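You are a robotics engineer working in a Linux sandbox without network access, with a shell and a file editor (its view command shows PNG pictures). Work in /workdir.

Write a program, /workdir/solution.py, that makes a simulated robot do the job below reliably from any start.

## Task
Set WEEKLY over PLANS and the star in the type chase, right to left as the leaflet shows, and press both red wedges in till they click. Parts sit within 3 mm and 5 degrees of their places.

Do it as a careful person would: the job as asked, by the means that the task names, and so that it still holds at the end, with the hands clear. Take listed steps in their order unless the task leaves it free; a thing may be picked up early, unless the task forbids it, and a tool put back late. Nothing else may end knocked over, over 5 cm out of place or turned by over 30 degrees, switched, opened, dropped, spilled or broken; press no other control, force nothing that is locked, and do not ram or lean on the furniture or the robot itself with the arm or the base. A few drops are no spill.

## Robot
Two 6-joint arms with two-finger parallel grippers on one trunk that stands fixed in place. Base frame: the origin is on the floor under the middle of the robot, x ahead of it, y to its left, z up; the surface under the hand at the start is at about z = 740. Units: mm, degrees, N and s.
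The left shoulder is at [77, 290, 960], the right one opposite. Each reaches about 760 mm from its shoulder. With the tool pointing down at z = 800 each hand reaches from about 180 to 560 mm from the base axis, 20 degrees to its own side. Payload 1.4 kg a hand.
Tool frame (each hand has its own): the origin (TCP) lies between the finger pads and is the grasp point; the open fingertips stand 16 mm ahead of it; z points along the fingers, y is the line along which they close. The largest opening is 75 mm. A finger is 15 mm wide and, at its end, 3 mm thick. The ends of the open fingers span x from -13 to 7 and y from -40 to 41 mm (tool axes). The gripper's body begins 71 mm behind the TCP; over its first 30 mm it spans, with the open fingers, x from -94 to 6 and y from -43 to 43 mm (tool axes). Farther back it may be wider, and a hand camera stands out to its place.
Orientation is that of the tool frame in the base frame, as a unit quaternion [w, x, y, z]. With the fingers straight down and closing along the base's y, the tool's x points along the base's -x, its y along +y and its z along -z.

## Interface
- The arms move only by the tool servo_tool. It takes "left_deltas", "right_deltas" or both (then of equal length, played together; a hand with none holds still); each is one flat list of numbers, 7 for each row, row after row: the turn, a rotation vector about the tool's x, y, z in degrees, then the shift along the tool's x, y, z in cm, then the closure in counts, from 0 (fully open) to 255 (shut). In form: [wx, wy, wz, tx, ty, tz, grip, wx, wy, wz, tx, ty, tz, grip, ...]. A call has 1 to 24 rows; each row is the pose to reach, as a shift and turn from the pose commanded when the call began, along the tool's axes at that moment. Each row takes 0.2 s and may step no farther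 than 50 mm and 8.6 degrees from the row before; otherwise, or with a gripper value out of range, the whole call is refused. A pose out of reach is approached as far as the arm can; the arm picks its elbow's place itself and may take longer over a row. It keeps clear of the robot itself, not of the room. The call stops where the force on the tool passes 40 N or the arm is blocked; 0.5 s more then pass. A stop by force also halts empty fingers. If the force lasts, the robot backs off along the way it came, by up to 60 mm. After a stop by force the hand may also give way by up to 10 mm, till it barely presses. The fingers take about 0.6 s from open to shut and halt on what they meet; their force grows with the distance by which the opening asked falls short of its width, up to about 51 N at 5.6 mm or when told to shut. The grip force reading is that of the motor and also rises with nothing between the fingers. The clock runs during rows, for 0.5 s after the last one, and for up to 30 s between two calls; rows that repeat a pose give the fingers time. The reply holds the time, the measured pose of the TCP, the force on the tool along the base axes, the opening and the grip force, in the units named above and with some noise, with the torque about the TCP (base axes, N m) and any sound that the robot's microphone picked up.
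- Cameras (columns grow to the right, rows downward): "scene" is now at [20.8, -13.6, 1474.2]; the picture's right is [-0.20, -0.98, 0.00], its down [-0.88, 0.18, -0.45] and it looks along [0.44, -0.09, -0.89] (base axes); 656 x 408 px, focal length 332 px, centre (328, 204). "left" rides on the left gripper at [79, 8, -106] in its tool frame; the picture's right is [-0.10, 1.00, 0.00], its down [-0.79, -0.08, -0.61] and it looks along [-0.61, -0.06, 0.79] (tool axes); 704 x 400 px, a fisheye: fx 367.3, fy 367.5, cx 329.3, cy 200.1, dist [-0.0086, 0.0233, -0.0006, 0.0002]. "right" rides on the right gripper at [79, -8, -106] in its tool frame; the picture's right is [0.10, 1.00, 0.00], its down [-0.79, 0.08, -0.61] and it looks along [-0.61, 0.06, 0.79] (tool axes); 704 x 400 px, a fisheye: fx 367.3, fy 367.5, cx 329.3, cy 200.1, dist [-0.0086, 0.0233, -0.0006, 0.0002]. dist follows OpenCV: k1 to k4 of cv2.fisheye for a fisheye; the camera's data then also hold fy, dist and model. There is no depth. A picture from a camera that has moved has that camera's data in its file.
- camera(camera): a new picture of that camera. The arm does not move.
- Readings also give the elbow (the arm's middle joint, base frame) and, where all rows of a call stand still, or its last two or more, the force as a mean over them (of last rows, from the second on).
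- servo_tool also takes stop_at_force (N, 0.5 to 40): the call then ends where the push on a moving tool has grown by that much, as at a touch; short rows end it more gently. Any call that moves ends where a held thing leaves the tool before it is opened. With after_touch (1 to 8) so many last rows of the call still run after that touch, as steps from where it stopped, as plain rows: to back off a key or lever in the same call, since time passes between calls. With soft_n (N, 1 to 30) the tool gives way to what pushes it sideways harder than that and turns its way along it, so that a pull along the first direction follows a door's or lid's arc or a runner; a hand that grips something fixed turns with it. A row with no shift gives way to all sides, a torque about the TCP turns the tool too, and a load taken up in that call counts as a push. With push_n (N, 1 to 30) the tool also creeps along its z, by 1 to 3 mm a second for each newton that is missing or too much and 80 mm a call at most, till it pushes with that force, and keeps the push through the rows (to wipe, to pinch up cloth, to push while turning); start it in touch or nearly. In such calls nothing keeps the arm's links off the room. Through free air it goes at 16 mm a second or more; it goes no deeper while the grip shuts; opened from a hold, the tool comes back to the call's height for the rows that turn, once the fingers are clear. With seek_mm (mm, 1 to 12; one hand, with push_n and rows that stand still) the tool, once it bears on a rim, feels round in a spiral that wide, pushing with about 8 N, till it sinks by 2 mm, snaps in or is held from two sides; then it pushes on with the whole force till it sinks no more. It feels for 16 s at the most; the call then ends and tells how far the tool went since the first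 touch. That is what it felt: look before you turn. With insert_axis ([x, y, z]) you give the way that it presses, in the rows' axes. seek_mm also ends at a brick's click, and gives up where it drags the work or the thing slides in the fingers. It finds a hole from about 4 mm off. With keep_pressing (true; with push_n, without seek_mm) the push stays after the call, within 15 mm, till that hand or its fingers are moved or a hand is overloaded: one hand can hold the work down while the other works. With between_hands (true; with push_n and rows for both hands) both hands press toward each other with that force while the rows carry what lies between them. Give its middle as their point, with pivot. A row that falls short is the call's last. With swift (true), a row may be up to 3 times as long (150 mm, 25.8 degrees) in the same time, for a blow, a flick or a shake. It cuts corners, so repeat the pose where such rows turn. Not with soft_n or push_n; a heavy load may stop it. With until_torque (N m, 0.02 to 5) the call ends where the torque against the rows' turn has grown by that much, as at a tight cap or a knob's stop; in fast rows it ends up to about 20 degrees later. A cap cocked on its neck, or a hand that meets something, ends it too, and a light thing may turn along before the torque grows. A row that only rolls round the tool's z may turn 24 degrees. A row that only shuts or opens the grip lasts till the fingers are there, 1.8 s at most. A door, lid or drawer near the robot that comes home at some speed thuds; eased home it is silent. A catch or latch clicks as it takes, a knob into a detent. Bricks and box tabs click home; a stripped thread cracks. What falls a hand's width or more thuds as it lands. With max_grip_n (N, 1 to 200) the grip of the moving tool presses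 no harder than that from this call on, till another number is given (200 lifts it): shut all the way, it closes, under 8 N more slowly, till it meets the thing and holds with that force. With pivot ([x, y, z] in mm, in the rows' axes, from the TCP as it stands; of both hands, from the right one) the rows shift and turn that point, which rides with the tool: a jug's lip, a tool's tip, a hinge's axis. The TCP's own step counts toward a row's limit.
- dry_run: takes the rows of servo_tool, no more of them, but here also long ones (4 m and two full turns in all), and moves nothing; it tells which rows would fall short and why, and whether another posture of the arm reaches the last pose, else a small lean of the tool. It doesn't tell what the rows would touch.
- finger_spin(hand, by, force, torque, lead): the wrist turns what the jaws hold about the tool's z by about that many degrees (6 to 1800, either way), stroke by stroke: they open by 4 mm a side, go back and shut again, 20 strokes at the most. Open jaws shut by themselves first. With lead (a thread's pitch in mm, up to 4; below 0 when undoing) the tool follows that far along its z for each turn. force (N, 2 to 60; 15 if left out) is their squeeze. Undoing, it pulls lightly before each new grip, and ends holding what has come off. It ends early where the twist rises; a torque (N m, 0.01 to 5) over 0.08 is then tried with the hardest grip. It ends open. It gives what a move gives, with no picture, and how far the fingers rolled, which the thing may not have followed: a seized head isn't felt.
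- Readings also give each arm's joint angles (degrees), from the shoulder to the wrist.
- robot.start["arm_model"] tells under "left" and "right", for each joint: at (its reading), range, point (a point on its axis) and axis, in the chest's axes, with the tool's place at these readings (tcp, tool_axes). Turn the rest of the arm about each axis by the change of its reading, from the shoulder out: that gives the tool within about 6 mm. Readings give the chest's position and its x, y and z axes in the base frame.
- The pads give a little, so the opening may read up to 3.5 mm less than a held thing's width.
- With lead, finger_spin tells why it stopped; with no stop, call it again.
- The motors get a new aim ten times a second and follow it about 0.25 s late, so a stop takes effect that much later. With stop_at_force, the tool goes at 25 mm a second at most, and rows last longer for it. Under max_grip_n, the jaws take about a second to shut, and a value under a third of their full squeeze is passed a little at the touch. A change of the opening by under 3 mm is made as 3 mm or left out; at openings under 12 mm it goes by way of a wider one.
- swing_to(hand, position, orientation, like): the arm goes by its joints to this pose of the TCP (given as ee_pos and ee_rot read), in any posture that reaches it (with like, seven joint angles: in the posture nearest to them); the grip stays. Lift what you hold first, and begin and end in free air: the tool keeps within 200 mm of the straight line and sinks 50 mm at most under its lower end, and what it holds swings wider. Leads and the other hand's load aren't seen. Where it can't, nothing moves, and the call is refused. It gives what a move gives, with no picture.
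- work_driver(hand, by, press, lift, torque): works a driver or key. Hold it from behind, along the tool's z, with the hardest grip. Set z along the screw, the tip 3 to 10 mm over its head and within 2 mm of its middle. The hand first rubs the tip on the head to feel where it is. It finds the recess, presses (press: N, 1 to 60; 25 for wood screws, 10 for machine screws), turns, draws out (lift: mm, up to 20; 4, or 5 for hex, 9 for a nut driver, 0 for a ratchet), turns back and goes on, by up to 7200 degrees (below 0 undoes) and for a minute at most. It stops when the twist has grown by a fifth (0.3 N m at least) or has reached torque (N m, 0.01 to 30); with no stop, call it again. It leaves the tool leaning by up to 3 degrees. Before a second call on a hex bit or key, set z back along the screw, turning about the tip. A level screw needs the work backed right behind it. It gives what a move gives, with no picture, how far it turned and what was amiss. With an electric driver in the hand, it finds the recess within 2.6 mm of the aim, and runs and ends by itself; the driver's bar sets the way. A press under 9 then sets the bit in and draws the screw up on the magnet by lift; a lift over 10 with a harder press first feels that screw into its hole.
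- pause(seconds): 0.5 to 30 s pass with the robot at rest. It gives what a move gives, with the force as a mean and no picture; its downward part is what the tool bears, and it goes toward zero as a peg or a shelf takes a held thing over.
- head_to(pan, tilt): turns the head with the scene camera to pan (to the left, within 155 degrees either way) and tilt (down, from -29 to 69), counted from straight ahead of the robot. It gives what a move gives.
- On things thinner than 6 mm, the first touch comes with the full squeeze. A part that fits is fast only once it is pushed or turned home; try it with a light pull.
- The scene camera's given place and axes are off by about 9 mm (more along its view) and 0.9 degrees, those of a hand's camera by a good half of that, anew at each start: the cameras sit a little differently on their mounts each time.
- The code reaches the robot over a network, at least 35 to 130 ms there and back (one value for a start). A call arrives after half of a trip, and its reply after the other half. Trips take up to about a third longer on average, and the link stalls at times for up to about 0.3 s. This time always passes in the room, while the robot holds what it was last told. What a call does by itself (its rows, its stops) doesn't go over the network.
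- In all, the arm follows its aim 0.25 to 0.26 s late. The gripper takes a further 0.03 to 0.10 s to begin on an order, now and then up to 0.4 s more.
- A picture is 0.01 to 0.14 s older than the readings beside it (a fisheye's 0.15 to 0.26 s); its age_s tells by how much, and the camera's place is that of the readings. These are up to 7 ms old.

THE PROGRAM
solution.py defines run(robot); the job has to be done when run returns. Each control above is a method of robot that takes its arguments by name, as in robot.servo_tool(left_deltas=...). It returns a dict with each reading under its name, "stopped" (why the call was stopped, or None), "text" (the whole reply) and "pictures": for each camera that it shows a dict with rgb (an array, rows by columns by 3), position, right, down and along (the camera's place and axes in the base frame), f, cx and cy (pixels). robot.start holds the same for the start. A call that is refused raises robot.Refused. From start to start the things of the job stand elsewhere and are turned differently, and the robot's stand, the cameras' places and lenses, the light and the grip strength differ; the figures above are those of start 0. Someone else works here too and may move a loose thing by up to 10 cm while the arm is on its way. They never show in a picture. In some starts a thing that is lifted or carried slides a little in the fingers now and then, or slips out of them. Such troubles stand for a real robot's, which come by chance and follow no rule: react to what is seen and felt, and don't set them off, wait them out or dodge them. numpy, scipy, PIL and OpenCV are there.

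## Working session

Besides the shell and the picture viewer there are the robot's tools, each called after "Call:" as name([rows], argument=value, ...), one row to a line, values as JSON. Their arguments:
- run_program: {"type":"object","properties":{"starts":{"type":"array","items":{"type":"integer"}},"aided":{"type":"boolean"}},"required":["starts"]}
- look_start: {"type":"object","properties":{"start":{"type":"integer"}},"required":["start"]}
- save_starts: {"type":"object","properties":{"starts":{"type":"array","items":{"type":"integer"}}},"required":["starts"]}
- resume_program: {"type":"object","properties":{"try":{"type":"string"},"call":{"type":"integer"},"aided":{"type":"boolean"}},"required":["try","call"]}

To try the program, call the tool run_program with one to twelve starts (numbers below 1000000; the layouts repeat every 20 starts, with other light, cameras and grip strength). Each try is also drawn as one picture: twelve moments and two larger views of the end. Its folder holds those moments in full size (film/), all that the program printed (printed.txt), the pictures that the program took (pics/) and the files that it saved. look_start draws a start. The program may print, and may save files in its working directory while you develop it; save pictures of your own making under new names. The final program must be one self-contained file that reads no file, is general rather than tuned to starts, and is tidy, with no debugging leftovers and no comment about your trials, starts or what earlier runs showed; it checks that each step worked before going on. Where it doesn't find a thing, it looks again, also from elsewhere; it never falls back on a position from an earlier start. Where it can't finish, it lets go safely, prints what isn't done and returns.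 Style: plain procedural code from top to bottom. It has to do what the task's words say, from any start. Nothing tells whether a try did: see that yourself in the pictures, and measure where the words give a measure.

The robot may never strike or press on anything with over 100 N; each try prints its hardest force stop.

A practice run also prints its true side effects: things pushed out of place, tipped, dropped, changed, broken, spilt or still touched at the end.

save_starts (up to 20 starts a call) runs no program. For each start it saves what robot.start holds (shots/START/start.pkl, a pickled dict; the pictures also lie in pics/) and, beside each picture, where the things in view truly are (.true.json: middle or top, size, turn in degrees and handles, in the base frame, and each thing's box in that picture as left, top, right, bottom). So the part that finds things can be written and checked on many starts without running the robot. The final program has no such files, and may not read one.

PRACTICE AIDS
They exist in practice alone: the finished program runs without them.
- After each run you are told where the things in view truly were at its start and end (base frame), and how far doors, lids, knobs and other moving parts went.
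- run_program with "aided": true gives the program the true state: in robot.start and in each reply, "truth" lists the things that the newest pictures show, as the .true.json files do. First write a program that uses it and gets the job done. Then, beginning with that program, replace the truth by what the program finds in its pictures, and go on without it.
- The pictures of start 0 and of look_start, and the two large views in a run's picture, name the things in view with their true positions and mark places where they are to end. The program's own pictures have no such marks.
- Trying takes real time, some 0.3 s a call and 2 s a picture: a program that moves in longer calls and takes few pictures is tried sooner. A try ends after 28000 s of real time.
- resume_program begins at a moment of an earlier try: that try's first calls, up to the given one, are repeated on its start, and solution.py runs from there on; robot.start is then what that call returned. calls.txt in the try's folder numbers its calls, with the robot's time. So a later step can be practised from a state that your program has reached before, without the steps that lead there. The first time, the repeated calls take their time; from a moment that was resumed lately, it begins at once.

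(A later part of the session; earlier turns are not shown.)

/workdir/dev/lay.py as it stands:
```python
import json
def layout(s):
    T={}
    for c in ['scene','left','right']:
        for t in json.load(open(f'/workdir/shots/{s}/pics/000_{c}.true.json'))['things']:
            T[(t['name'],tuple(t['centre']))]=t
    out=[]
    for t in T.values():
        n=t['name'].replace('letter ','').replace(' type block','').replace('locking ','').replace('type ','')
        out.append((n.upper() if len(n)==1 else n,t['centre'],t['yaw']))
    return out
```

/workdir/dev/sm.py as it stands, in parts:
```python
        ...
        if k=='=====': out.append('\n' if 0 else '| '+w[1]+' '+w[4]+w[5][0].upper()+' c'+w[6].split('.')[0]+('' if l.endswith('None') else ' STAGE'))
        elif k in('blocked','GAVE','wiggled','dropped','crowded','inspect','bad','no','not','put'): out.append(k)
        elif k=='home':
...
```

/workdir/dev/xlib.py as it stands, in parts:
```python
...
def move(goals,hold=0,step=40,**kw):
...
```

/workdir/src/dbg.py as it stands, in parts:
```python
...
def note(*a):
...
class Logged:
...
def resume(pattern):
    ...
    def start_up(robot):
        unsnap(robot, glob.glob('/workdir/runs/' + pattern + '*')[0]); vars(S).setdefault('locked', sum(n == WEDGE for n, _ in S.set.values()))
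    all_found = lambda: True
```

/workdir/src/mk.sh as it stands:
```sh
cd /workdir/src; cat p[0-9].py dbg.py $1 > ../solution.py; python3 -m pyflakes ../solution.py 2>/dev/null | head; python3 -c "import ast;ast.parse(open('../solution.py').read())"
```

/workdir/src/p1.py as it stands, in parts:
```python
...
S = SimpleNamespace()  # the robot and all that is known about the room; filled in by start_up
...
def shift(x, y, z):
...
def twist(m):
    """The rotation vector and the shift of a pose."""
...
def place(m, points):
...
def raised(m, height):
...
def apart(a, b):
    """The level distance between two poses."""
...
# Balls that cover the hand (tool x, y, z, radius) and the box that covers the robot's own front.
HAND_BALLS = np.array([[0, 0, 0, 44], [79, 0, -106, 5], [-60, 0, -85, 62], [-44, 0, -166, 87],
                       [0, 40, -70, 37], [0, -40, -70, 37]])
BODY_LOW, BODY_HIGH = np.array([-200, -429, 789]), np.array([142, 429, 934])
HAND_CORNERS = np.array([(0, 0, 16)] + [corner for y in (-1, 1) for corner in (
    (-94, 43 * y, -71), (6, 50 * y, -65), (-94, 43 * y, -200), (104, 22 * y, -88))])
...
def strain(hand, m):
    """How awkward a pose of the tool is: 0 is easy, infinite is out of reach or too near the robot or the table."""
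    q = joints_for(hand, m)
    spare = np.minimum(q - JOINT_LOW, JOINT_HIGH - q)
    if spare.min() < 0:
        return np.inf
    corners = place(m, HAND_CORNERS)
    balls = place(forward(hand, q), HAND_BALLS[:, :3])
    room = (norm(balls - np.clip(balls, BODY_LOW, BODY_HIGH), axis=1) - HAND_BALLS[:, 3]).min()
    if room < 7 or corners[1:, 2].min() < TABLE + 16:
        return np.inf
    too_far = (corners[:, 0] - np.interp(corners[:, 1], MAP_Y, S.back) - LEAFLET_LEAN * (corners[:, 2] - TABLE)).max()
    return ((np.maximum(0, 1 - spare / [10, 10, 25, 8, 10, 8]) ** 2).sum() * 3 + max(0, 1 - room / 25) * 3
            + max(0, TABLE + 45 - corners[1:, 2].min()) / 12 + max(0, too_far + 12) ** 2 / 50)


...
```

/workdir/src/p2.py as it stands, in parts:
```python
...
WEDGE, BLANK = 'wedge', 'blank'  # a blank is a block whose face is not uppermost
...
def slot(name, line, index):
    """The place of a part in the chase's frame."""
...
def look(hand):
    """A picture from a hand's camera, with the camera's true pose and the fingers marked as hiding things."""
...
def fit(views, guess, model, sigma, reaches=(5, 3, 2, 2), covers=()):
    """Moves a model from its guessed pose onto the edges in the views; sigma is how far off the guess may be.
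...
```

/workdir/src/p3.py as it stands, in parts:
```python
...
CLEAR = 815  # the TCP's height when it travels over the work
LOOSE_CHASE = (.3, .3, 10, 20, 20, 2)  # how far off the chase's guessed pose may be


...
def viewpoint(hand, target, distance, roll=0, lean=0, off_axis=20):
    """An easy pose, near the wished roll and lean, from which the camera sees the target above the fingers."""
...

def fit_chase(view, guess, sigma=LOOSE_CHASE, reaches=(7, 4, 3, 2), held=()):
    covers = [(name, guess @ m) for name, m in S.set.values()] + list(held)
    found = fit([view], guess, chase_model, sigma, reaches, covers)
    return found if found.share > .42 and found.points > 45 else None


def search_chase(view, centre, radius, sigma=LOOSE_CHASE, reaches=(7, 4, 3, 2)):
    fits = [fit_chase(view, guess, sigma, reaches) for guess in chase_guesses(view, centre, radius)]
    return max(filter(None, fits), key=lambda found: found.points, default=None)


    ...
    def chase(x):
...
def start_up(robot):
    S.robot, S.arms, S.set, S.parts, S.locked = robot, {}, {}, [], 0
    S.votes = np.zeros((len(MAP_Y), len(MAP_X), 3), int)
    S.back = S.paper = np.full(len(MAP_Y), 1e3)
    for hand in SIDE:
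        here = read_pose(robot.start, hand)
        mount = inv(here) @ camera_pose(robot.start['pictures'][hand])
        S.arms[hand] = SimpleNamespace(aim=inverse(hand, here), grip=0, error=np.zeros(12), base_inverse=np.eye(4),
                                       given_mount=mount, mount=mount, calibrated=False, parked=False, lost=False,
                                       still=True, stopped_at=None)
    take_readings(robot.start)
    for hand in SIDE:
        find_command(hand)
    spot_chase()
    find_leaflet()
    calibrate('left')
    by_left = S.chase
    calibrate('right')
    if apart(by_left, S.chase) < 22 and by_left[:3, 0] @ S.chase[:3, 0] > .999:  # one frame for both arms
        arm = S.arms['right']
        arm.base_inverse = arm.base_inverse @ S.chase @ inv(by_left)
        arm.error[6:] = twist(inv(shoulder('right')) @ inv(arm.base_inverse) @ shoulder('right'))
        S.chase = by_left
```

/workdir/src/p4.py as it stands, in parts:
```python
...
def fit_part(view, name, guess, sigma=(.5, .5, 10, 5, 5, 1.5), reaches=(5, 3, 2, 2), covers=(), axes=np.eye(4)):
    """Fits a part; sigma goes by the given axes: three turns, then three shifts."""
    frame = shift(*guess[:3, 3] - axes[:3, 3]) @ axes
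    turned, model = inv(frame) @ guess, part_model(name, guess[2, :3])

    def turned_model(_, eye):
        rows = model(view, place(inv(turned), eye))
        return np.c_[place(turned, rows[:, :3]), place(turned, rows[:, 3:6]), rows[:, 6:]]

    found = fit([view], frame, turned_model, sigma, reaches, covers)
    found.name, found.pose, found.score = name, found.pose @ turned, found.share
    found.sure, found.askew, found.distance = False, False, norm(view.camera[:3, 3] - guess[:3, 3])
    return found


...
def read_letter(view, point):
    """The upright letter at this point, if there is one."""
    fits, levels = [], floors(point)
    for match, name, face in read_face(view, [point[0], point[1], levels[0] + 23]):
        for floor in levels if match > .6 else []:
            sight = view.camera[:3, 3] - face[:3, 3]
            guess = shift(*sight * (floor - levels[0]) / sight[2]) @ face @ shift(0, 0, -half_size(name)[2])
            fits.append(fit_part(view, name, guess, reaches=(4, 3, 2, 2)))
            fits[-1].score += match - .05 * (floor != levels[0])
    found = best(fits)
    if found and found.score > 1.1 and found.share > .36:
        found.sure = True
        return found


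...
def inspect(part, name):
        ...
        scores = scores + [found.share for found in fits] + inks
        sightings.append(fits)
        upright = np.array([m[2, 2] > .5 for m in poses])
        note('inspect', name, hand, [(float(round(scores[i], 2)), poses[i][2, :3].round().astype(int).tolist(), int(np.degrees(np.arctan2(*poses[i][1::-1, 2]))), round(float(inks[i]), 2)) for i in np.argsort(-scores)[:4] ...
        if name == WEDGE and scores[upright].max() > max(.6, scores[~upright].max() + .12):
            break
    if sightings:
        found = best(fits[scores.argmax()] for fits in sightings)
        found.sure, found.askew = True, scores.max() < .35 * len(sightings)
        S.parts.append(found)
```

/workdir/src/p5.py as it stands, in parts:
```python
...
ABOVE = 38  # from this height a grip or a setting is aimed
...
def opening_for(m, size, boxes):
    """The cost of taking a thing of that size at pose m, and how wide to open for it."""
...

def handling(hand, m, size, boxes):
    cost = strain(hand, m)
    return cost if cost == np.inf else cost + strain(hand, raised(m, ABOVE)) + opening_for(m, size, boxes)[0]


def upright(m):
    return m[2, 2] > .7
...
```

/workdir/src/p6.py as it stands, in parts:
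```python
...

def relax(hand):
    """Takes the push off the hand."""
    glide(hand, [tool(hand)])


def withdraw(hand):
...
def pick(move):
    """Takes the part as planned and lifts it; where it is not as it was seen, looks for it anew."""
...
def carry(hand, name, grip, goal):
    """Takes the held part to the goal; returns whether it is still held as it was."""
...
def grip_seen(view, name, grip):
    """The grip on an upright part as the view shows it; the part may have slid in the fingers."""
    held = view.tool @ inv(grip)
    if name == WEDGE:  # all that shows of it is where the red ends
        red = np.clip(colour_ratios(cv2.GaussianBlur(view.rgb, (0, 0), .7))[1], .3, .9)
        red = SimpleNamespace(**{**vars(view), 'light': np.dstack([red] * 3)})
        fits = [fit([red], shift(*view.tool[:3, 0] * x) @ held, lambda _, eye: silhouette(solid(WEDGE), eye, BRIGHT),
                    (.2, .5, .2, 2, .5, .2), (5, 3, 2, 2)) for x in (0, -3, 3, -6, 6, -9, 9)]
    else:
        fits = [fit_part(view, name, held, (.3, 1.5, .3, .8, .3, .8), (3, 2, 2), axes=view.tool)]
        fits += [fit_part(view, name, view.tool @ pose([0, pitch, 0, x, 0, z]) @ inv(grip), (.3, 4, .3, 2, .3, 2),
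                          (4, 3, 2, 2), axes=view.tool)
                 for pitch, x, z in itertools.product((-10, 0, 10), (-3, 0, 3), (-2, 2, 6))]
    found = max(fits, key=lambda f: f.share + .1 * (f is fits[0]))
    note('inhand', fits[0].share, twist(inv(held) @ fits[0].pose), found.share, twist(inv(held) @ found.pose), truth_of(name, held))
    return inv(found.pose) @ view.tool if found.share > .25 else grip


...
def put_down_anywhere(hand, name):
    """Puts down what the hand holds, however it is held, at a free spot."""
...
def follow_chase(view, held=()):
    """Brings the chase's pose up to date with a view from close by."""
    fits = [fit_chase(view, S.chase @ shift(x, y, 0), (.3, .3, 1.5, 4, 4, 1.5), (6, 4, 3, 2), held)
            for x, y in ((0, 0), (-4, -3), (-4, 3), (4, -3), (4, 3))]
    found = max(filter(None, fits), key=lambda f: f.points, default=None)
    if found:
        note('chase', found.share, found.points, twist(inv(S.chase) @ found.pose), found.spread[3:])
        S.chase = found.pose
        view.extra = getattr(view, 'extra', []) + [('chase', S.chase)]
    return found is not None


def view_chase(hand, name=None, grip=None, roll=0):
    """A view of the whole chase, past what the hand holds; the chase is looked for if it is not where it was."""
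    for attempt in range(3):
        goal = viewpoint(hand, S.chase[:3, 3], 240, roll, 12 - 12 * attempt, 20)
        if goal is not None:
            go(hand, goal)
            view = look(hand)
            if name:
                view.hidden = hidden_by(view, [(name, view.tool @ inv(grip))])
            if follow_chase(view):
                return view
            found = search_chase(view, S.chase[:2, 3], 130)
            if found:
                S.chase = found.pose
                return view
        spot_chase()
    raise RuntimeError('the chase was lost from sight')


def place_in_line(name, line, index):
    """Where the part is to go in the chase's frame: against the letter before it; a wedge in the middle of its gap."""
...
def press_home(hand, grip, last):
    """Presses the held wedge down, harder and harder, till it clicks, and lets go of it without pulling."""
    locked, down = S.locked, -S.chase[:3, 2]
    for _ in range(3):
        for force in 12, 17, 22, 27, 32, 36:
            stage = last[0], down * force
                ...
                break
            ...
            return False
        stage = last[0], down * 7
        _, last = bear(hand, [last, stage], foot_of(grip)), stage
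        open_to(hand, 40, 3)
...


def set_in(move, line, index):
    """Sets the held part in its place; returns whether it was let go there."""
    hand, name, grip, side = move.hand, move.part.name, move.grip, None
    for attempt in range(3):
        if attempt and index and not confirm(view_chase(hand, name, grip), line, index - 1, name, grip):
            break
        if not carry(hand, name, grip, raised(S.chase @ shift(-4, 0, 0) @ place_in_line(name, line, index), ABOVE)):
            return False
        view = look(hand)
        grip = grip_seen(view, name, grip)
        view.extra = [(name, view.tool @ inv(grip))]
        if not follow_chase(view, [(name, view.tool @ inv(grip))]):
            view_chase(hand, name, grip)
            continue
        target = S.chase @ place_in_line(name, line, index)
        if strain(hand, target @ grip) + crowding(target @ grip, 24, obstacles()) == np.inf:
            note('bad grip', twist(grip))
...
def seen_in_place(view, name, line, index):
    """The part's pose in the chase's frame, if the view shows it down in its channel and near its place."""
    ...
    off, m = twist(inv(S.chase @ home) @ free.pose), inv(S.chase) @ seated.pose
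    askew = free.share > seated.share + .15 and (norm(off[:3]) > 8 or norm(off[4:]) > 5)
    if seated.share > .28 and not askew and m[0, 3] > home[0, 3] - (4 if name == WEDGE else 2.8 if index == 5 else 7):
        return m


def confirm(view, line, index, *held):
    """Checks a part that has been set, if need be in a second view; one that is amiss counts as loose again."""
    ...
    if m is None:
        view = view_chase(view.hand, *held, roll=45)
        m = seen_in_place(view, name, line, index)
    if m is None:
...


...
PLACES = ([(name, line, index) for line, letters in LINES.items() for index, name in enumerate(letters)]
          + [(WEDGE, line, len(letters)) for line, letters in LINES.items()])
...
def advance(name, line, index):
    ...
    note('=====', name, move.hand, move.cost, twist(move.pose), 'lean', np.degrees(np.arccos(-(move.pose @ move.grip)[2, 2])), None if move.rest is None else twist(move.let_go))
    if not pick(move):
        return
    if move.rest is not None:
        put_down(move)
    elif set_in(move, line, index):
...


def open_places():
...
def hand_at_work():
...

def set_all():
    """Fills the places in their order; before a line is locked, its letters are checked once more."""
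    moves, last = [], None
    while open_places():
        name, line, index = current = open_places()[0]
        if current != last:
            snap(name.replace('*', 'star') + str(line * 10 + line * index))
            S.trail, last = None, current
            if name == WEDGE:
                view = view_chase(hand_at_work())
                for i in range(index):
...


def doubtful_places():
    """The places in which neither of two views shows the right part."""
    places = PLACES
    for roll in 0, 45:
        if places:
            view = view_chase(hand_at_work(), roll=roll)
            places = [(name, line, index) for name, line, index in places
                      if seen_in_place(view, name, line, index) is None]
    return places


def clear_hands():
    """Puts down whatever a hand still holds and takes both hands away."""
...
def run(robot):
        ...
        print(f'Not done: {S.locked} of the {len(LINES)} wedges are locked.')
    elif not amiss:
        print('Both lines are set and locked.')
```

```bash
cd /workdir; cp -r src /tmp/src_019; python3 - <<'E'
def sub(f,*pairs):
    s=open(f).read()
    for a,b in pairs:
        assert s.count(a)==1,(f,a,s.count(a))
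        s=s.replace(a,b)
    open(f,'w').write(s)
sub('src/p1.py',
("""HAND_BALLS = np.array([[0, 0, 0, 44], [79, 0, -106, 5], [-60, 0, -85, 62], [-44, 0, -166, 87],
                       [0, 40, -70, 37], [0, -40, -70, 37]])
BODY_LOW, BODY_HIGH = np.array([-200, -429, 789]), np.array([142, 429, 934])
""","""HAND_BALLS = np.array([[-15, 0, -8, 65], [92, 0, -128, 28], [-50, 0, -88, 92], [-43, 0, -164, 84],
                       [-5, 41, -56, 44], [-5, -41, -56, 44]])
BODY_LOW, BODY_HIGH = np.array([-200, -429, 815]), np.array([142, 429, 856])
"""),
("if room < 7 or","if room < 9 or"),
("max(0, 1 - room / 25) * 3","max(0, 1 - room / 28) * 4"))
sub('src/p3.py',
("""    covers = [(name, guess @ m) for name, m in S.set.values()] + list(held)
    found = fit([view], guess, chase_model, sigma, reaches, covers)
    return found if found.share > .42 and found.points > 45 else None
""","""    covers = [(name, guess @ m) for name, m in S.set.values()] + list(held)
    return fit([view], guess, chase_model, sigma, reaches, covers)
"""),
("def fit_chase(view, guess, sigma=LOOSE_CHASE, reaches=(7, 4, 3, 2), held=()):","def fit_chase(view, guess, sigma, reaches, held=()):"),
("def search_chase(view, centre, radius, sigma=LOOSE_CHASE, reaches=(7, 4, 3, 2)):","def search_chase(view, centre, radius, sigma=(.3, .3, 10, 20, 20, 2), reaches=(7, 4, 3, 2)):"),
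("""LOOSE_CHASE = (.3, .3, 10, 20, 20, 2)  # how far off the chase's guessed pose may be
""",""),
("""    return max(filter(None, fits), key=lambda found: found.points, default=None)
""","""    return max((f for f in fits if f.share > .42 and f.points > 45), key=lambda f: f.points, default=None)
"""),
("S.robot, S.arms, S.set, S.parts, S.locked = robot, {}, {}, [], 0","S.robot, S.arms, S.set, S.parts, S.failures, S.locked = robot, {}, {}, [], [], 0"))
sub('src/p4.py',
("""    found.sure, found.askew, found.distance = False, False, norm(view.camera[:3, 3] - guess[:3, 3])
""","""    found.sure, found.distance = False, norm(view.camera[:3, 3] - guess[:3, 3])
"""),
("""        found.sure, found.askew = True, scores.max() < .35 * len(sightings)
""","""        found.sure = True
"""))
sub('src/p5.py',
("""def handling(hand, m, size, boxes):
    cost = strain(hand, m)
    return cost if cost == np.inf else cost + strain(hand, raised(m, ABOVE)) + opening_for(m, size, boxes)[0]
""","""def handling(hand, m, size, boxes):
    \"\"\"What it costs to grip or let go at pose m; the more where this hand has already failed like that.\"\"\"
    cost = strain(hand, m) + 4 * sum(hand == other and apart(m, at) < 25 and np.trace(m[:3, :3].T @ at[:3, :3]) > 2.93
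                                     for other, at in S.failures)
    return cost if cost == np.inf else cost + strain(hand, raised(m, ABOVE)) + opening_for(m, size, boxes)[0]
"""))
sub('src/p6.py',
("""    found = max(fits, key=lambda f: f.share + .1 * (f is fits[0]))
""","""    slides = [twist(inv(held) @ f.pose) for f in fits]  # a part does not slide upward, and seldom turns
    found = fits[np.argmax([f.share - .07 * max(0, v[5]) - .015 * abs(v[1]) - .01 * abs(v[3])
                            for f, v in zip(fits, slides)])]
"""),
("""    found = max(filter(None, fits), key=lambda f: f.points, default=None)
    if found:
        note('chase', found.share, found.points, twist(inv(S.chase) @ found.pose), found.spread[3:])
        S.chase = found.pose
        view.extra = getattr(view, 'extra', []) + [('chase', S.chase)]
    return found is not None
""","""    found = max(fits, key=lambda f: f.points)
    note('chase', found.support, found.points, twist(inv(S.chase) @ found.pose))
    if found.support < .46 or found.points < 45:
        return False
    S.chase = found.pose
    view.extra = getattr(view, 'extra', []) + [('chase', S.chase)]
    return True
"""),
("""def view_chase(hand, name=None, grip=None, roll=0):
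    \"\"\"A view of the whole chase, past what the hand holds; the chase is looked for if it is not where it was.\"\"\"
    for attempt in range(3):
        goal = viewpoint(hand, S.chase[:3, 3], 240, roll, 12 - 12 * attempt, 20)
""","""def view_chase(hand, name=None, grip=None, roll=0, middle=(0, 0, 0)):
    \"\"\"A wide view of the chase, past what the hand holds; the chase is looked for if it is not where it was.\"\"\"
    for attempt in range(3):
        goal = viewpoint(hand, place(S.chase, middle), 240, roll, 12 - 12 * attempt)
"""),
("""    hand, name, grip, side = move.hand, move.part.name, move.grip, None
    for attempt in range(3):
        if attempt and index and not confirm(view_chase(hand, name, grip), line, index - 1, name, grip):
            break
        if not carry(hand, name, grip, raised(S.chase @ shift(-4, 0, 0) @ place_in_line(name, line, index), ABOVE)):
            return False
        view = look(hand)
        grip = grip_seen(view, name, grip)
        view.extra = [(name, view.tool @ inv(grip))]
        if not follow_chase(view, [(name, view.tool @ inv(grip))]):
            view_chase(hand, name, grip)
            continue
        target""","""    hand, name, grip, side = move.hand, move.part.name, move.grip, None
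    for attempt in range(4):
        if attempt:
            view = view_chase(hand, name, grip)
            if index and not confirm(view, line, index - 1, name, grip):
                break
        if not carry(hand, name, grip, raised(S.chase @ shift(-4, 0, 0) @ place_in_line(name, line, index), ABOVE)):
            return False
        view = look(hand)
        grip = grip_seen(view, name, grip)
        view.extra = [(name, view.tool @ inv(grip))]
        if not follow_chase(view, [(name, view.tool @ inv(grip))]) and not attempt:
            continue
        target"""),
("""        relax(hand)
        withdraw(hand)
    put_down_anywhere(hand, name)
""","""        relax(hand)
        withdraw(hand)
    S.failures.append((hand, S.chase @ slot(name, line, index) @ move.grip))
    put_down_anywhere(hand, name)
"""),
("""        stage = last[0], down * 7
""","""        stage = last[0], down * 5
"""),
("""    askew = free.share > seated.share + .15 and (norm(off[:3]) > 8 or norm(off[4:]) > 5)
""","""    askew = name != WEDGE and free.share > seated.share + .15 and (norm(off[:3]) > 8 or norm(off[4:]) > 5)
"""),
("""        view = view_chase(view.hand, *held, roll=45)
""","""        view = view_chase(view.hand, *held, roll=45, middle=slot(name, line, index)[:3, 3] * .8)
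"""),
("""    if not pick(move):
        return
    if move.rest is not None:
""","""    if not pick(move):
        S.failures.append((move.hand, move.pose @ move.grip))
    elif move.rest is not None:
"""),
("""            S.trail, last = None, current
""","""            S.trail, S.failures, last = None, [], current
"""),
("""def doubtful_places():
    \"\"\"The places in which neither of two views shows the right part.\"\"\"
    places = PLACES
    for roll in 0, 45:
        if places:
            view = view_chase(hand_at_work(), roll=roll)
            places = [(name, line, index) for name, line, index in places
                      if seen_in_place(view, name, line, index) is None]
    return places


""",""),
("""        set_all()
        amiss = doubtful_places()
    except Exception as error:
        note('GAVE UP', traceback.format_exc())
        print(f'Stopped: {error}.')
        amiss = open_places()
    clear_hands()
    for name, line, _ in amiss:
""","""        set_all()
        view = view_chase(hand_at_work())
        for _, line, index in PLACES:
            confirm(view, line, index)
    except Exception as error:
        note('GAVE UP', traceback.format_exc())
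        print(f'Stopped: {error}.')
    clear_hands()
    for name, line, _ in open_places():
"""),
("    elif not amiss:\n","    elif not open_places():\n"))
E
grep -n "viewpoint(" src/p*.py; sed -i "s/vars(S).setdefault('locked'/vars(S).setdefault('failures', []); vars(S).setdefault('locked'/" src/dbg.py; sh src/mk.sh; cat dev/t4.py | head -40
```

```text
src/p3.py:32:def viewpoint(hand, target, distance, roll=0, lean=0, off_axis=20):
src/p3.py:144:            goal = viewpoint(hand, S.chase[:3, 3], distance, roll * SIDE[hand], lean)
src/p4.py:230:                goal = viewpoint(hand, target, distance, roll, 12 * (roll == 0), 22)
src/p4.py:279:        goals = {hand: viewpoint(hand, point, 190, roll, -12, 23) for hand in SIDE}
src/p6.py:178:        goal = viewpoint(hand, place(S.chase, middle), 240, roll, 12 - 12 * attempt)
from vw import *
from lay import layout
load('009_start12')
for arm in S.arms.values(): arm.error=np.r_[.15,.9,0,0,0,0,0,-.95,0,0,0,0]
for h,arm in S.arms.items(): arm.base_inverse=inv(base_error(h,arm.error))
for s in map(int,sys.argv[1].split(',')):
    L=layout(s); c=[x for x in L if x[0]=='chase'][0]; S.chase=shift(c[1][0],c[1][1],760)@turn(2,c[2]); S.set={}
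    S.parts=[SimpleNamespace(name='*' if n=='star' else n,pose=shift(*p)@turn(2,y),sure=True) for n,p,y in L if n in WIDTH or n=='star']
    S.votes[:]=0; S.votes[abs(MAP_Y)<140,:,0]=1; S.back=np.where(abs(MAP_Y-S.chase[1,3])<220,S.chase[0,3]+125,740)
    out=[]; t=time.time(); tm=0
    for name,line,index in [(n,l,i) for l in LINES for i,n in enumerate(LINES[l])]+[(WEDGE,l,6) for l in LINES]:
        o=name[0]
        for k in range(4):
            t1=time.time(); mv=plan(loose(name),S.chase@slot(name,line,index)); tm=max(tm,time.time()-t1)
            if mv is None: o+=':none' if loose(name) else ':?'; break
            o+=':%s%.0f'%(mv.hand[0],mv.cost)
            if mv.rest is None: forget(mv.part); break
            mv.part.pose=mv.rest
        S.set[line,index]=name,slot(name,line,index); out.append(o)
    print(s,' '.join(out),'| %.0fs max %.1f'%(time.time()-t,tm))
```

```bash
cd /workdir/dev; export OMP_NUM_THREADS=1; sed -i "s/^load('009_start12')/load('019_start41'); S.failures=[]/" t4.py; (python3 t4.py 0,1,2,3,4,5,6,7,8,9 > /tmp/o1 2>&1 & python3 t4.py 10,11,12,13,14,15,16,17,18,19 > /tmp/o2 2>&1; wait); cat /tmp/o1 /tmp/o2
```

```text
0 W:l9:r1 E:r1 E:l9:r1 K:r1 L:r1 Y:l1 P:l3 L:r1 A:r1 N:l2 S:r1 *:l32:l1 w:l2 w:l2 | 3s max 0.5
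1 W:l2 E:r1 E:l3 K:r1 L:r1 Y:r3 P:l2 L:r7 A:r1 N:l1 S:r1 *:l1 w:l2 w:r3 | 1s max 0.2
2 W:l2 E:r1 E:r4 K:r9:r1 L:r1 Y:l1 P:l8:l1 L:r9:r1 A:r1 N:l1 S:r1 *:l1 w:l2 w:l2 | 2s max 0.3
3 W:l1 E:l2 E:r3 K:r8:l1 L:r6 Y:l12:r4 P:l10:l1 L:r8 A:r8:l1 N:l1 S:r8:l1 *:l1 w:l13 w:l3 | 2s max 0.3
4 W:l9:l2 E:r1 E:l9:r1 K:r1 L:r1 Y:l1 P:l2 L:r1 A:r1 N:l8 S:r2 *:l9:l1 w:l2 w:l2 | 2s max 0.3
5 W:l8:l1 E:r1 E:l1 K:r9:r1 L:r1 Y:l3 P:l1 L:r1 A:r9:l1 N:l2 S:r1 *:l2 w:r2 w:l3 | 2s max 0.4
6 W:l8:l1 E:l1 E:r9:l1 K:r2 L:r10:l2 Y:l12:l3 P:l1 L:r8:l1 A:r8:l1 N:l1 S:r3 *:l2 w:l4 w:l3 | 4s max 0.5
7 W:l1 E:l8:l1 E:r9:r1 K:r9:r1 L:r2 Y:l8:r1 P:l1 L:r10:l1 A:r9:l1 N:l1 S:r319 *:l8:r1 w:r3 w:l3 | 4s max 0.6
8 W:l1 E:r1 E:l8:r1 K:r1 L:r1 Y:r3 P:l8:r1 L:r1 A:r2 N:l2 S:r12:r3 *:l4 w:r4 w:l4 | 2s max 0.5
9 W:l9:r2 E:r1 E:l8:r1 K:r1 L:r1 Y:l1 P:l2 L:r1 A:r1 N:l1 S:r1 *:l10:l1 w:l2 w:l2 | 2s max 0.4
10 W:l1 E:l1 E:r1 K:r1 L:r1 Y:l5 P:l1 L:r2 A:r1 N:l1 S:r1 *:l1 w:l2 w:l2 | 1s max 0.2
11 W:l3 E:l2 E:r9:l1 K:r1 L:r2 Y:l2 P:l1 L:r2 A:r8:l1 N:l1 S:r9 *:l1 w:l2 w:l2 | 2s max 0.4
12 W:l3 E:r9:r1 E:l8:r1 K:r2 L:r1 Y:r3 P:l5 L:r8:l1 A:r1 N:l3 S:r1 *:l2 w:r3 w:l6 | 2s max 0.5
13 W:l8:l1 E:r1 E:r5 K:r1 L:r1 Y:l3 P:l2 L:r1 A:r2 N:l2 S:r1 *:l8:r1 w:r2 w:l9:r2 | 2s max 0.4
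14 W:l1 E:l1 E:r9:l1 K:r9:l1 L:r1 Y:l1 P:l10:r2 L:r10:r2 A:r10:r2 N:r3 S:r9:r1 *:l8:r1 w:l2 w:r4 | 4s max 0.5
15 W:l8:l1 E:r1 E:l1 K:r1 L:r2 Y:l8:l1 P:l1 L:r9:r1 A:r9:r1 N:l1 S:l2 *:r5 w:l6 w:l8 | 2s max 0.2
16 W:l2 E:l1 E:r8:r1 K:r1 L:r1 Y:l1 P:l3 L:r9:r1 A:r11:r1 N:l1 S:r1 *:l2 w:l2 w:l2 | 2s max 0.3
17 W:l11:r3 E:r10:r3 E:l10:r2 K:r2 L:r2 Y:l3 P:l10:r3 L:r11:r2 A:r11:r2 N:l12:r2 S:r1 *:l3 w:r2 w:l4 | 3s max 0.5
18 W:l8:r1 E:r1 E:l4 K:r9:r1 L:r1 Y:l8:r1 P:l2 L:r3 A:r4 N:r3 S:r2 *:r2 w:r2 w:l11:r4 | 3s max 0.5
19 W:l2 E:l9:l1 E:r9:l1 K:r2 L:r2 Y:l1 P:l9:l2 L:r2 A:r9:l1 N:l30:l1 S:r1 *:l8:l1 w:l2 w:l2 | 3s max 0.6
```

```bash
cd /workdir; cat > src/x8.py <<'E'
# practice only: lets a carried part go now and then, to exercise the recovery
RNG = np.random.default_rng(); DROP = SimpleNamespace(armed=False, left=4)
_carry = carry
def carry(hand, name, grip, goal):
    DROP.armed = DROP.left > 0 and RNG.random() < .25
    try: return _carry(hand, name, grip, goal)
    finally: DROP.armed = False
_get = Logged.__getattr__
def get(self, name):
    f = _get(self, name)
    def g(**kw):
        key = [k for k in kw if k.endswith('_deltas')]
        if name == 'servo_tool' and DROP.armed and (len(kw[key[0]]) >= 7 * 8 or RNG.random() < .2):
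            rows = np.reshape(kw[key[0]], (-1, 7)).copy(); n = len(rows)
            k = int(RNG.integers(min(1, n - 1), max(2, n - 1))) if n > 2 else n - 1
            rows = rows[:k + 2]; rows[k:, 6] = 120
            DROP.armed, DROP.left = False, DROP.left - 1
            f(**{key[0]: rows.ravel().tolist()})
            r = dict(f(**{key[0]: [0, 0, 0, 0, 0, 0, 255] * 2})); r['stopped'] = 'slip'
            note('TESTDROP', r[key[0][:-7] + '_ee_pos'])
            return r
        return f(**kw)
    return g
Logged.__getattr__ = get
E
sed -i "s/elif k in('blocked',/elif k in('TESTDROP','blocked',/" dev/sm.py; sh src/mk.sh x8.py
```

```text
(no output)
```

Call:
run_program(starts=[43,44,62,57,59,66], aided=true)

```text
start 43: the program ran to its end; ended at 1606 s after 740 calls; force stops 0; side effects: none; picture: runs/021_start43/film.png
truly, at the start (base frame, mm): type chase middle [278.0, 25.0, 750.0], turned 55.0 degrees; letter w type block middle [317.0, 431.0, 758.0], turned 62.0 degrees; letter e type block middle [382.0, -230.0, 758.0], turned 84.0 degrees; letter e type block middle [289.0, 227.0, 758.0], turned 116.0 degrees; letter k type block middle [289.0, -297.0, 758.0], turned 142.0 degrees; letter l type block middle [400.0, -179.0, 758.0], turned -19.0 degrees; letter y type block middle [453.0, 376.0, 758.0], turned -129.0 degrees; letter p type block middle [465.0, 309.0, 758.0], turned 71.0 degrees; letter l type block middle [224.0, -193.0, 758.0], turned 45.0 degrees; letter a type block middle [335.0, -278.0, 758.0], turned -139.0 degrees; letter n type block middle [417.0, 324.0, 758.0], turned -67.0 degrees; letter s type block middle [276.0, -173.0, 758.0], turned -177.0 degrees; star type block middle [337.0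, 309.0, 758.0], turned 6.0 degrees; locking wedge middle [291.0, 345.0, 756.0], turned -131.0 degrees; locking wedge middle [270.0, 264.0, 756.0], turned -86.0 degrees; first type tray middle [344.0, 340.0, 745.0], turned -86.0 degrees
truly, at the end (base frame, mm): type chase middle [279.0, 25.0, 750.0], turned 55.0 degrees; letter w type block middle [292.0, 89.0, 762.0], turned 55.0 degrees; letter e type block middle [278.0, 69.0, 762.0], turned 55.0 degrees; letter e type block middle [267.0, 53.0, 762.0], turned 55.0 degrees; letter k type block middle [255.0, 36.0, 762.0], turned 55.0 degrees; letter l type block middle [243.0, 19.0, 762.0], turned 55.0 degrees; letter y type block middle [231.0, 3.0, 762.0], turned 55.0 degrees; letter p type block middle [337.0, 62.0, 762.0], turned 55.0 degrees; letter l type block middle [326.0, 46.0, 762.0], turned 55.0 degrees; letter a type block middle [314.0, 29.0, 762.0], turned 55.0 degrees; letter n type block middle [300.0, 10.0, 762.0], turned -125.0 degrees; letter s type block middle [288.0, -7.0, 762.0], turned 55.0 degrees; star type block middle [275.0, -25.0, 762.0], turned 55.0 degrees; locking wedge middle [291.0, 345.0, 756.0], turned -131.0 degrees; locking wedge middle [270.0, 264.0, 756.0], turned -86.0 degrees; letter t type block middle [262.0, 407.0, 758.0], turned -91.0 degrees
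Stopped: the wedge of WEEKLY could not be set.
Not done: the wedge of WEEKLY is not seen in its place.
Not done: the wedge of PLANS* is not seen in its place.
Not done: 0 of the 2 wedges are locked.

start 44: the program ran to its end; ended at 1204 s after 597 calls; force stops 0; side effects: none; picture: runs/021_start44/film.png
truly, at the start (base frame, mm): type chase middle [304.0, 50.0, 750.0], turned -28.0 degrees; letter w type block middle [468.0, 392.0, 758.0], turned -149.0 degrees; letter e type block middle [435.0, -375.0, 758.0], turned 82.0 degrees; letter e type block middle [252.0, 317.0, 758.0], turned -131.0 degrees; letter k type block middle [252.0, -278.0, 758.0], turned -6.0 degrees; letter l type block middle [395.0, -180.0, 758.0], turned 81.0 degrees; letter y type block middle [370.0, 234.0, 758.0], turned -124.0 degrees; letter p type block middle [457.0, 336.0, 758.0], turned -28.0 degrees; letter l type block middle [356.0, -349.0, 758.0], turned 162.0 degrees; letter a type block middle [453.0, -332.0, 758.0], turned 95.0 degrees; letter n type block middle [398.0, 276.0, 758.0], turned -165.0 degrees; letter s type block middle [318.0, -301.0, 758.0], turned 128.0 degrees; star type block middle [344.0, 351.0, 758.0], turned 176.0 degrees; locking wedge middle [300.0, 261.0, 756.0], turned -123.0 degrees; locking wedge middle [251.0, 220.0, 756.0], turned -177.0 degrees; letter r type block middle [256.0, -330.0, 758.0], turned -87.0 degrees
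truly, at the end (base frame, mm): type chase middle [304.0, 50.0, 750.0], turned -28.0 degrees; letter w type block middle [370.0, 44.0, 762.0], turned -28.0 degrees; letter e type block middle [348.0, 56.0, 762.0], turned -28.0 degrees; letter e type block middle [331.0, 65.0, 762.0], turned -28.0 degrees; letter k type block middle [312.0, 75.0, 762.0], turned -28.0 degrees; letter l type block middle [294.0, 84.0, 762.0], turned -28.0 degrees; letter y type block middle [277.0, 94.0, 762.0], turned -28.0 degrees; letter p type block middle [349.0, -4.0, 762.0], turned -28.0 degrees; letter l type block middle [332.0, 5.0, 762.0], turned -28.0 degrees; letter a type block middle [314.0, 15.0, 762.0], turned -28.0 degrees; letter n type block middle [293.0, 26.0, 762.0], turned 152.0 degrees; letter s type block middle [274.0, 36.0, 762.0], turned -28.0 degrees; star type block middle [254.0, 46.0, 762.0], turned -28.0 degrees; locking wedge middle [234.0, 57.0, 761.0], turned 152.0 degrees; locking wedge middle [258.0, 103.0, 761.0], turned 152.0 degrees; letter t type block middle [275.0, 388.0, 758.0], turned -101.0 degrees
Both lines are set and locked.

start 62: the program ran to its end; ended at 1192 s after 582 calls; force stops 0; side effects: none; picture: runs/021_start62/film.png
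truly, at the start (base frame, mm): type chase middle [349.0, -45.0, 750.0], turned -110.0 degrees; letter w type block middle [372.0, 280.0, 758.0], turned -113.0 degrees; letter e type block middle [378.0, -411.0, 758.0], turned -77.0 degrees; letter e type block middle [313.0, 124.0, 758.0], turned -15.0 degrees; letter k type block middle [333.0, -325.0, 758.0], turned -23.0 degrees; letter l type block middle [449.0, -402.0, 758.0], turned 37.0 degrees; letter y type block middle [461.0, 210.0, 758.0], turned 7.0 degrees; letter p type block middle [454.0, 251.0, 758.0], turned 159.0 degrees; letter l type block middle [319.0, -416.0, 758.0], turned 113.0 degrees; letter a type block middle [439.0, -300.0, 758.0], turned -73.0 degrees; letter n type block middle [317.0, 291.0, 758.0], turned 77.0 degrees; letter s type block middle [234.0, -450.0, 758.0], turned 110.0 degrees; star type block middle [432.0, 332.0, 758.0], turned -54.0 degrees; locking wedge middle [279.0, 162.0, 756.0], turned -6.0 degrees; locking wedge middle [234.0, 133.0, 756.0], turned 31.0 degrees; letter r type block middle [272.0, -428.0, 758.0], turned -80.0 degrees
truly, at the end (base frame, mm): type chase middle [348.0, -45.0, 750.0], turned -110.0 degrees; letter w type block middle [352.0, -110.0, 762.0], turned -110.0 degrees; letter e type block middle [367.0, -69.0, 762.0], turned -110.0 degrees; letter e type block middle [361.0, -88.0, 762.0], turned -110.0 degrees; letter k type block middle [374.0, -50.0, 762.0], turned -110.0 degrees; letter l type block middle [381.0, -30.0, 762.0], turned -110.0 degrees; letter y type block middle [388.0, -12.0, 762.0], turned -110.0 degrees; letter p type block middle [301.0, -96.0, 762.0], turned -110.0 degrees; letter l type block middle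 [308.0, -78.0, 762.0], turned -110.0 degrees; letter a type block middle [316.0, -59.0, 762.0], turned -110.0 degrees; letter n type block middle [324.0, -37.0, 762.0], turned 70.0 degrees; letter s type block middle [331.0, -17.0, 762.0], turned -110.0 degrees; star type block middle [338.0, 4.0, 762.0], turned -110.0 degrees; locking wedge middle [395.0, 8.0, 761.0], turned -110.0 degrees; locking wedge middle [347.0, 26.0, 761.0], turned 70.0 degrees; letter r type block middle [272.0, -428.0, 758.0], turned -80.0 degrees
Both lines are set and locked.

start 57: the program ran to its end; ended at 1450 s after 755 calls; force stops 0; side effects: none; picture: runs/021_start57/film.png
truly, at the start (base frame, mm): type chase middle [515.0, -86.0, 750.0], turned -12.0 degrees; letter w type block middle [447.0, 232.0, 758.0], turned -173.0 degrees; letter e type block middle [499.0, -370.0, 758.0], turned -120.0 degrees; letter e type block middle [512.0, 167.0, 758.0], turned 180.0 degrees; letter k type block middle [512.0, -446.0, 758.0], turned -92.0 degrees; letter l type block middle [569.0, -325.0, 758.0], turned -147.0 degrees; letter y type block middle [542.0, 108.0, 758.0], turned -26.0 degrees; letter p type block middle [455.0, 174.0, 758.0], turned 56.0 degrees; letter l type block middle [492.0, -526.0, 752.0], turned 68.0 degrees; letter a type block middle [549.0, -401.0, 758.0], turned 113.0 degrees; letter n type block middle [614.0, 344.0, 752.0], turned 18.0 degrees; letter s type block middle [361.0, -283.0, 758.0], turned -74.0 degrees; star type block middle [590.0, 87.0, 758.0], turned 17.0 degrees; locking wedge middle [390.0, 165.0, 756.0], turned -164.0 degrees; locking wedge middle [395.0, 77.0, 756.0], turned -28.0 degrees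; letter t type block middle [406.0, 254.0, 758.0], turned -96.0 degrees
truly, at the end (base frame, mm): type chase middle [515.0, -88.0, 750.0], turned -12.0 degrees; letter w type block middle [580.0, -75.0, 762.0], turned -12.0 degrees; letter e type block middle [556.0, -70.0, 762.0], turned -12.0 degrees; letter e type block middle [537.0, -66.0, 762.0], turned -12.0 degrees; letter k type block middle [516.0, -61.0, 762.0], turned -12.0 degrees; letter l type block middle [496.0, -57.0, 762.0], turned -12.0 degrees; letter y type block middle [477.0, -53.0, 762.0], turned -12.0 degrees; letter p type block middle [573.0, -127.0, 762.0], turned -12.0 degrees; letter l type block middle [554.0, -123.0, 762.0], turned -12.0 degrees; letter a type block middle [534.0, -118.0, 762.0], turned -12.0 degrees; letter n type block middle [511.0, -113.0, 762.0], turned -12.0 degrees; letter s type block middle [490.0, -109.0, 762.0], turned -12.0 degrees; star type block middle [468.0, -104.0, 762.0], turned -12.0 degrees; locking wedge middle [456.0, -48.0, 761.0], turned 168.0 degrees; locking wedge middle [446.0, -99.0, 761.0], turned 167.0 degrees; letter r type block middle [399.0, -436.0, 758.0], turned -86.0 degrees
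Both lines are set and locked.

start 59: the program ran to its end; ended at 785 s after 346 calls; force stops 0; side effects: none; picture: runs/021_start59/film.png
truly, at the start (base frame, mm): type chase middle [414.0, 33.0, 750.0], turned 7.0 degrees; letter w type block middle [514.0, 347.0, 758.0], turned 118.0 degrees; letter e type block middle [536.0, -193.0, 758.0], turned 172.0 degrees; letter e type block middle [524.0, 290.0, 758.0], turned -140.0 degrees; letter k type block middle [521.0, -387.0, 752.0], turned 93.0 degrees; letter l type block middle [324.0, -156.0, 758.0], turned -5.0 degrees; letter y type block middle [441.0, 257.0, 758.0], turned -1.0 degrees; letter p type block middle [385.0, 193.0, 758.0], turned 118.0 degrees; letter l type block middle [400.0, -195.0, 758.0], turned 43.0 degrees; letter a type block middle [459.0, -321.0, 758.0], turned 133.0 degrees; letter n type block middle [572.0, 278.0, 758.0], turned 11.0 degrees; letter s type block middle [379.0, -115.0, 758.0], turned 25.0 degrees; star type block middle [510.0, 190.0, 758.0], turned -177.0 degrees; locking wedge middle [407.0, 327.0, 756.0], turned 93.0 degrees; locking wedge middle [380.0, 266.0, 756.0], turned 176.0 degrees; letter m type block middle [449.0, -156.0, 758.0], turned -93.0 degrees
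truly, at the end (base frame, mm): type chase middle [414.0, 33.0, 750.0], turned 7.0 degrees; letter w type block middle [471.0, 66.0, 762.0], turned 7.0 degrees; letter e type block middle [446.0, 63.0, 762.0], turned 7.0 degrees; letter e type block middle [413.0, 60.0, 765.0], turned -172.0 degrees; letter k type block middle [521.0, -387.0, 752.0], turned 93.0 degrees; letter l type block middle [324.0, -156.0, 758.0], turned -5.0 degrees; letter y type block middle [441.0, 257.0, 758.0], turned -1.0 degrees; letter p type block middle [385.0, 193.0, 758.0], turned 118.0 degrees; letter l type block middle [400.0, -195.0, 758.0], turned 43.0 degrees; letter a type block middle [459.0, -321.0, 758.0], turned 133.0 degrees; letter n type block middle [572.0, 278.0, 758.0], turned 11.0 degrees; letter s type block middle [379.0, -115.0, 758.0], turned 25.0 degrees; star type block middle [510.0, 190.0, 758.0], turned -177.0 degrees; locking wedge middle [407.0, 327.0, 756.0], turned 93.0 degrees; locking wedge middle [380.0, 266.0, 756.0], turned 176.0 degrees; letter t type block middle [382.0, 374.0, 758.0], turned -95.0 degrees
Stopped: the E is not to be found.
Not done: the E of WEEKLY is not seen in its place.
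Not done: the K of WEEKLY is not seen in its place.
Not done: the L of WEEKLY is not seen in its place.
Not done: the Y of WEEKLY is not seen in its place.
Not done: the P of PLANS* is not seen in its place.
Not done: the L of PLANS* is not seen in its place.
Not done: the A of PLANS* is not seen in its place.
Not done: the N of PLANS* is not seen in its place.
Not done: the S of PLANS* is not seen in its place.
Not done: the * of PLANS* is not seen in its place.
Not done: the wedge of WEEKLY is not seen in its place.
Not done: the wedge of PLANS* is not seen in its place.
Not done: 0 of the 2 wedges are locked.

start 66: the program ran to its end; ended at 1447 s after 740 calls; force stops 0; side effects: none; picture: runs/021_start66/film.png
truly, at the start (base frame, mm): type chase middle [461.0, 31.0, 750.0], turned -171.0 degrees; letter w type block middle [346.0, 285.0, 758.0], turned 24.0 degrees; letter e type block middle [411.0, -320.0, 758.0], turned 8.0 degrees; letter e type block middle [472.0, 355.0, 758.0], turned -111.0 degrees; letter k type block middle [473.0, -379.0, 758.0], turned -125.0 degrees; letter l type block middle [404.0, -204.0, 758.0], turned 4.0 degrees; letter y type block middle [550.0, 208.0, 758.0], turned -40.0 degrees; letter p type block middle [524.0, 259.0, 758.0], turned 174.0 degrees; letter l type block middle [539.0, -217.0, 758.0], turned 24.0 degrees; letter a type block middle [408.0, -270.0, 758.0], turned 16.0 degrees; letter n type block middle [419.0, 342.0, 758.0], turned -170.0 degrees; letter s type block middle [499.0, -217.0, 758.0], turned -169.0 degrees; star type block middle [510.0, 216.0, 758.0], turned -98.0 degrees; locking wedge middle [396.0, 288.0, 756.0], turned -122.0 degrees; locking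 wedge middle [419.0, 193.0, 756.0], turned -58.0 degrees; letter r type block middle [369.0, -369.0, 758.0], turned -82.0 degrees
truly, at the end (base frame, mm): type chase middle [460.0, 32.0, 750.0], turned -170.0 degrees; letter w type block middle [405.0, -3.0, 762.0], turned -170.0 degrees; letter e type block middle [448.0, 4.0, 762.0], turned -171.0 degrees; letter e type block middle [429.0, 1.0, 762.0], turned -171.0 degrees; letter k type block middle [469.0, 8.0, 762.0], turned -171.0 degrees; letter l type block middle [411.0, 50.0, 762.0], turned -170.0 degrees; letter y type block middle [509.0, 14.0, 762.0], turned -171.0 degrees; letter p type block middle [392.0, 47.0, 762.0], turned -170.0 degrees; letter l type block middle [489.0, 11.0, 762.0], turned -171.0 degrees; letter a type block middle [432.0, 54.0, 762.0], turned -170.0 degrees; letter n type block middle [455.0, 58.0, 762.0], turned -170.0 degrees; letter s type block middle [476.0, 61.0, 762.0], turned -170.0 degrees; star type block middle [498.0, 65.0, 762.0], turned -170.0 degrees; locking wedge middle [529.0, 17.0, 761.0], turned -171.0 degrees; locking wedge middle [521.0, 69.0, 761.0], turned 10.0 degrees; letter r type block middle [369.0, -369.0, 758.0], turned -82.0 degrees
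Both lines are set and locked.
```

```bash
cd /workdir; cat > dev/s.sh <<'E'
python3 /workdir/dev/sm.py "$@" | sed 's/runs.0.._//; s/ h-\?[0-3] / /g; s/inspect/i/g; s/ c[0-4] / /g; s/STAGE put/SP/g; s/!!snap/K/g; s/| #[0-9]* /|/g; s/TESTDROP/DROP/g; s/ dropped//g'
E
sh dev/s.sh runs/021_start*; grep -A25 -m1 "===== wedge" runs/021_start43/notes.txt | cut -c1-200
```

```text
start43 s s s s s s s s s s s s s s s |WL |ER s s s |EL not s |EL c7 |KR c8 STAGE not |KR c8 SP |KL |LR c5 |YL c13 SP |YL c5 |PL |LR c12 STAGE DROP s |LR |AR c8 SP |AR |NL DROP s |NL DROP s s s s s i i i |NL c33 STAGE !!the left forearm leant on something, up to 6 N !!the left forearm leant on something, up to 4 N !!the left forearm leant on something, up to 5 N !!the left forearm leant on something, up to 5 N down[1.1, 3.6, -5.3] s s s s i i i |NL c33 SP i i i |NL c12 STAGE not s s s s s s i i i |NL c17 STAGE not s s s s s s i i i |NL c16 SP |NL DROP s |NL |SL c9 |*L i i no i no s i no i no s i no s i no s i no s i no s i no s i no s i i no s i no s i no s i no s i no s i i no s i no s i i no GAVE
start44 s s s s s s s |WL c7 SP |WL DROP s |WL |ER |EL c8 SP |EL |KR DROP s s s s i i i |KL c13 STAGE not s s s s s i i i |KL c16 SP |KR |LR |YL DROP s |YL |PL |LR DROP s |LR |AR |NL |SR |*L c8 SP |*L i i |wedgeL K i |wedgeL K
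start57 s s s s s s s s s s |WL c10 STAGE not |WL c10 STAGE DROP s |WL c10 SP |WR h-5 |ER c11 SP |ER |EL c10 SP |ER DROP s s s s s i i i |ER c15 SP |ER DROP s s s s s i i i |ER c29 SP i i i |ER c14 SP |ER bad put |ER c6 |KR |LR DROP |LR c11 SP |LR |YL |PL c9 SP |PR s s s s |LR |AR c11 SP |AR |NL c11 SP |NR |SR |*L |*R i i |wedgeL K i i |wedgeR K
start59 s s s s s s s s |WL |ER c8 STAGE DROP |EL c8 STAGE DROP s |EL DROP s s s s s |ER c10 SP |EL i i i |EL c34 STAGE not s s s !!"left hand out of reach, approached as far as the  !!"left hand out of reach, approached as far as the  s s s s s s s s s s s s s s s s s s s s s !!"left hand out of reach, approached as far as the  !!"left hand out of reach, approached as far as the  s s s s s s s s s s s s s s s s s s s GAVE
start62 s s s s s s |WL DROP s |WL |ER |ER |KR c7 SP |KR |LR DROP |LR c7 SP |LR |YL |PL c7 STAGE DROP s |PL c7 SP |PL down[3.2, 0.8, 2.1] s s s s s s s s s s s s s s s s s i i i |LR c17 SP |LL DROP s |LL |AR |NL |SR |*L not |*L i i |wedgeL K i |wedgeR K
start66 s s s s s s |WL c7 SP |WL |EL |ER c8 SP |ER |KR |LR c9 SP |LR |YL c11 SP |YL DROP s s s s s s s s s s s s s s s s s s s s s s i i i |YL c14 STAGE not s s s s s s i i i |YL c14 SP i i i |YL c22 SP |YR |PL |LR c8 SP |LL DROP s |LL not s |LL |AR c9 STAGE not |AR c9 STAGE DROP s |AR c9 STAGE DROP s |AL c5 |NL |SR blocked |*L i |wedgeL K i i i |wedgeL c29 SP i i |wedgeL K
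```

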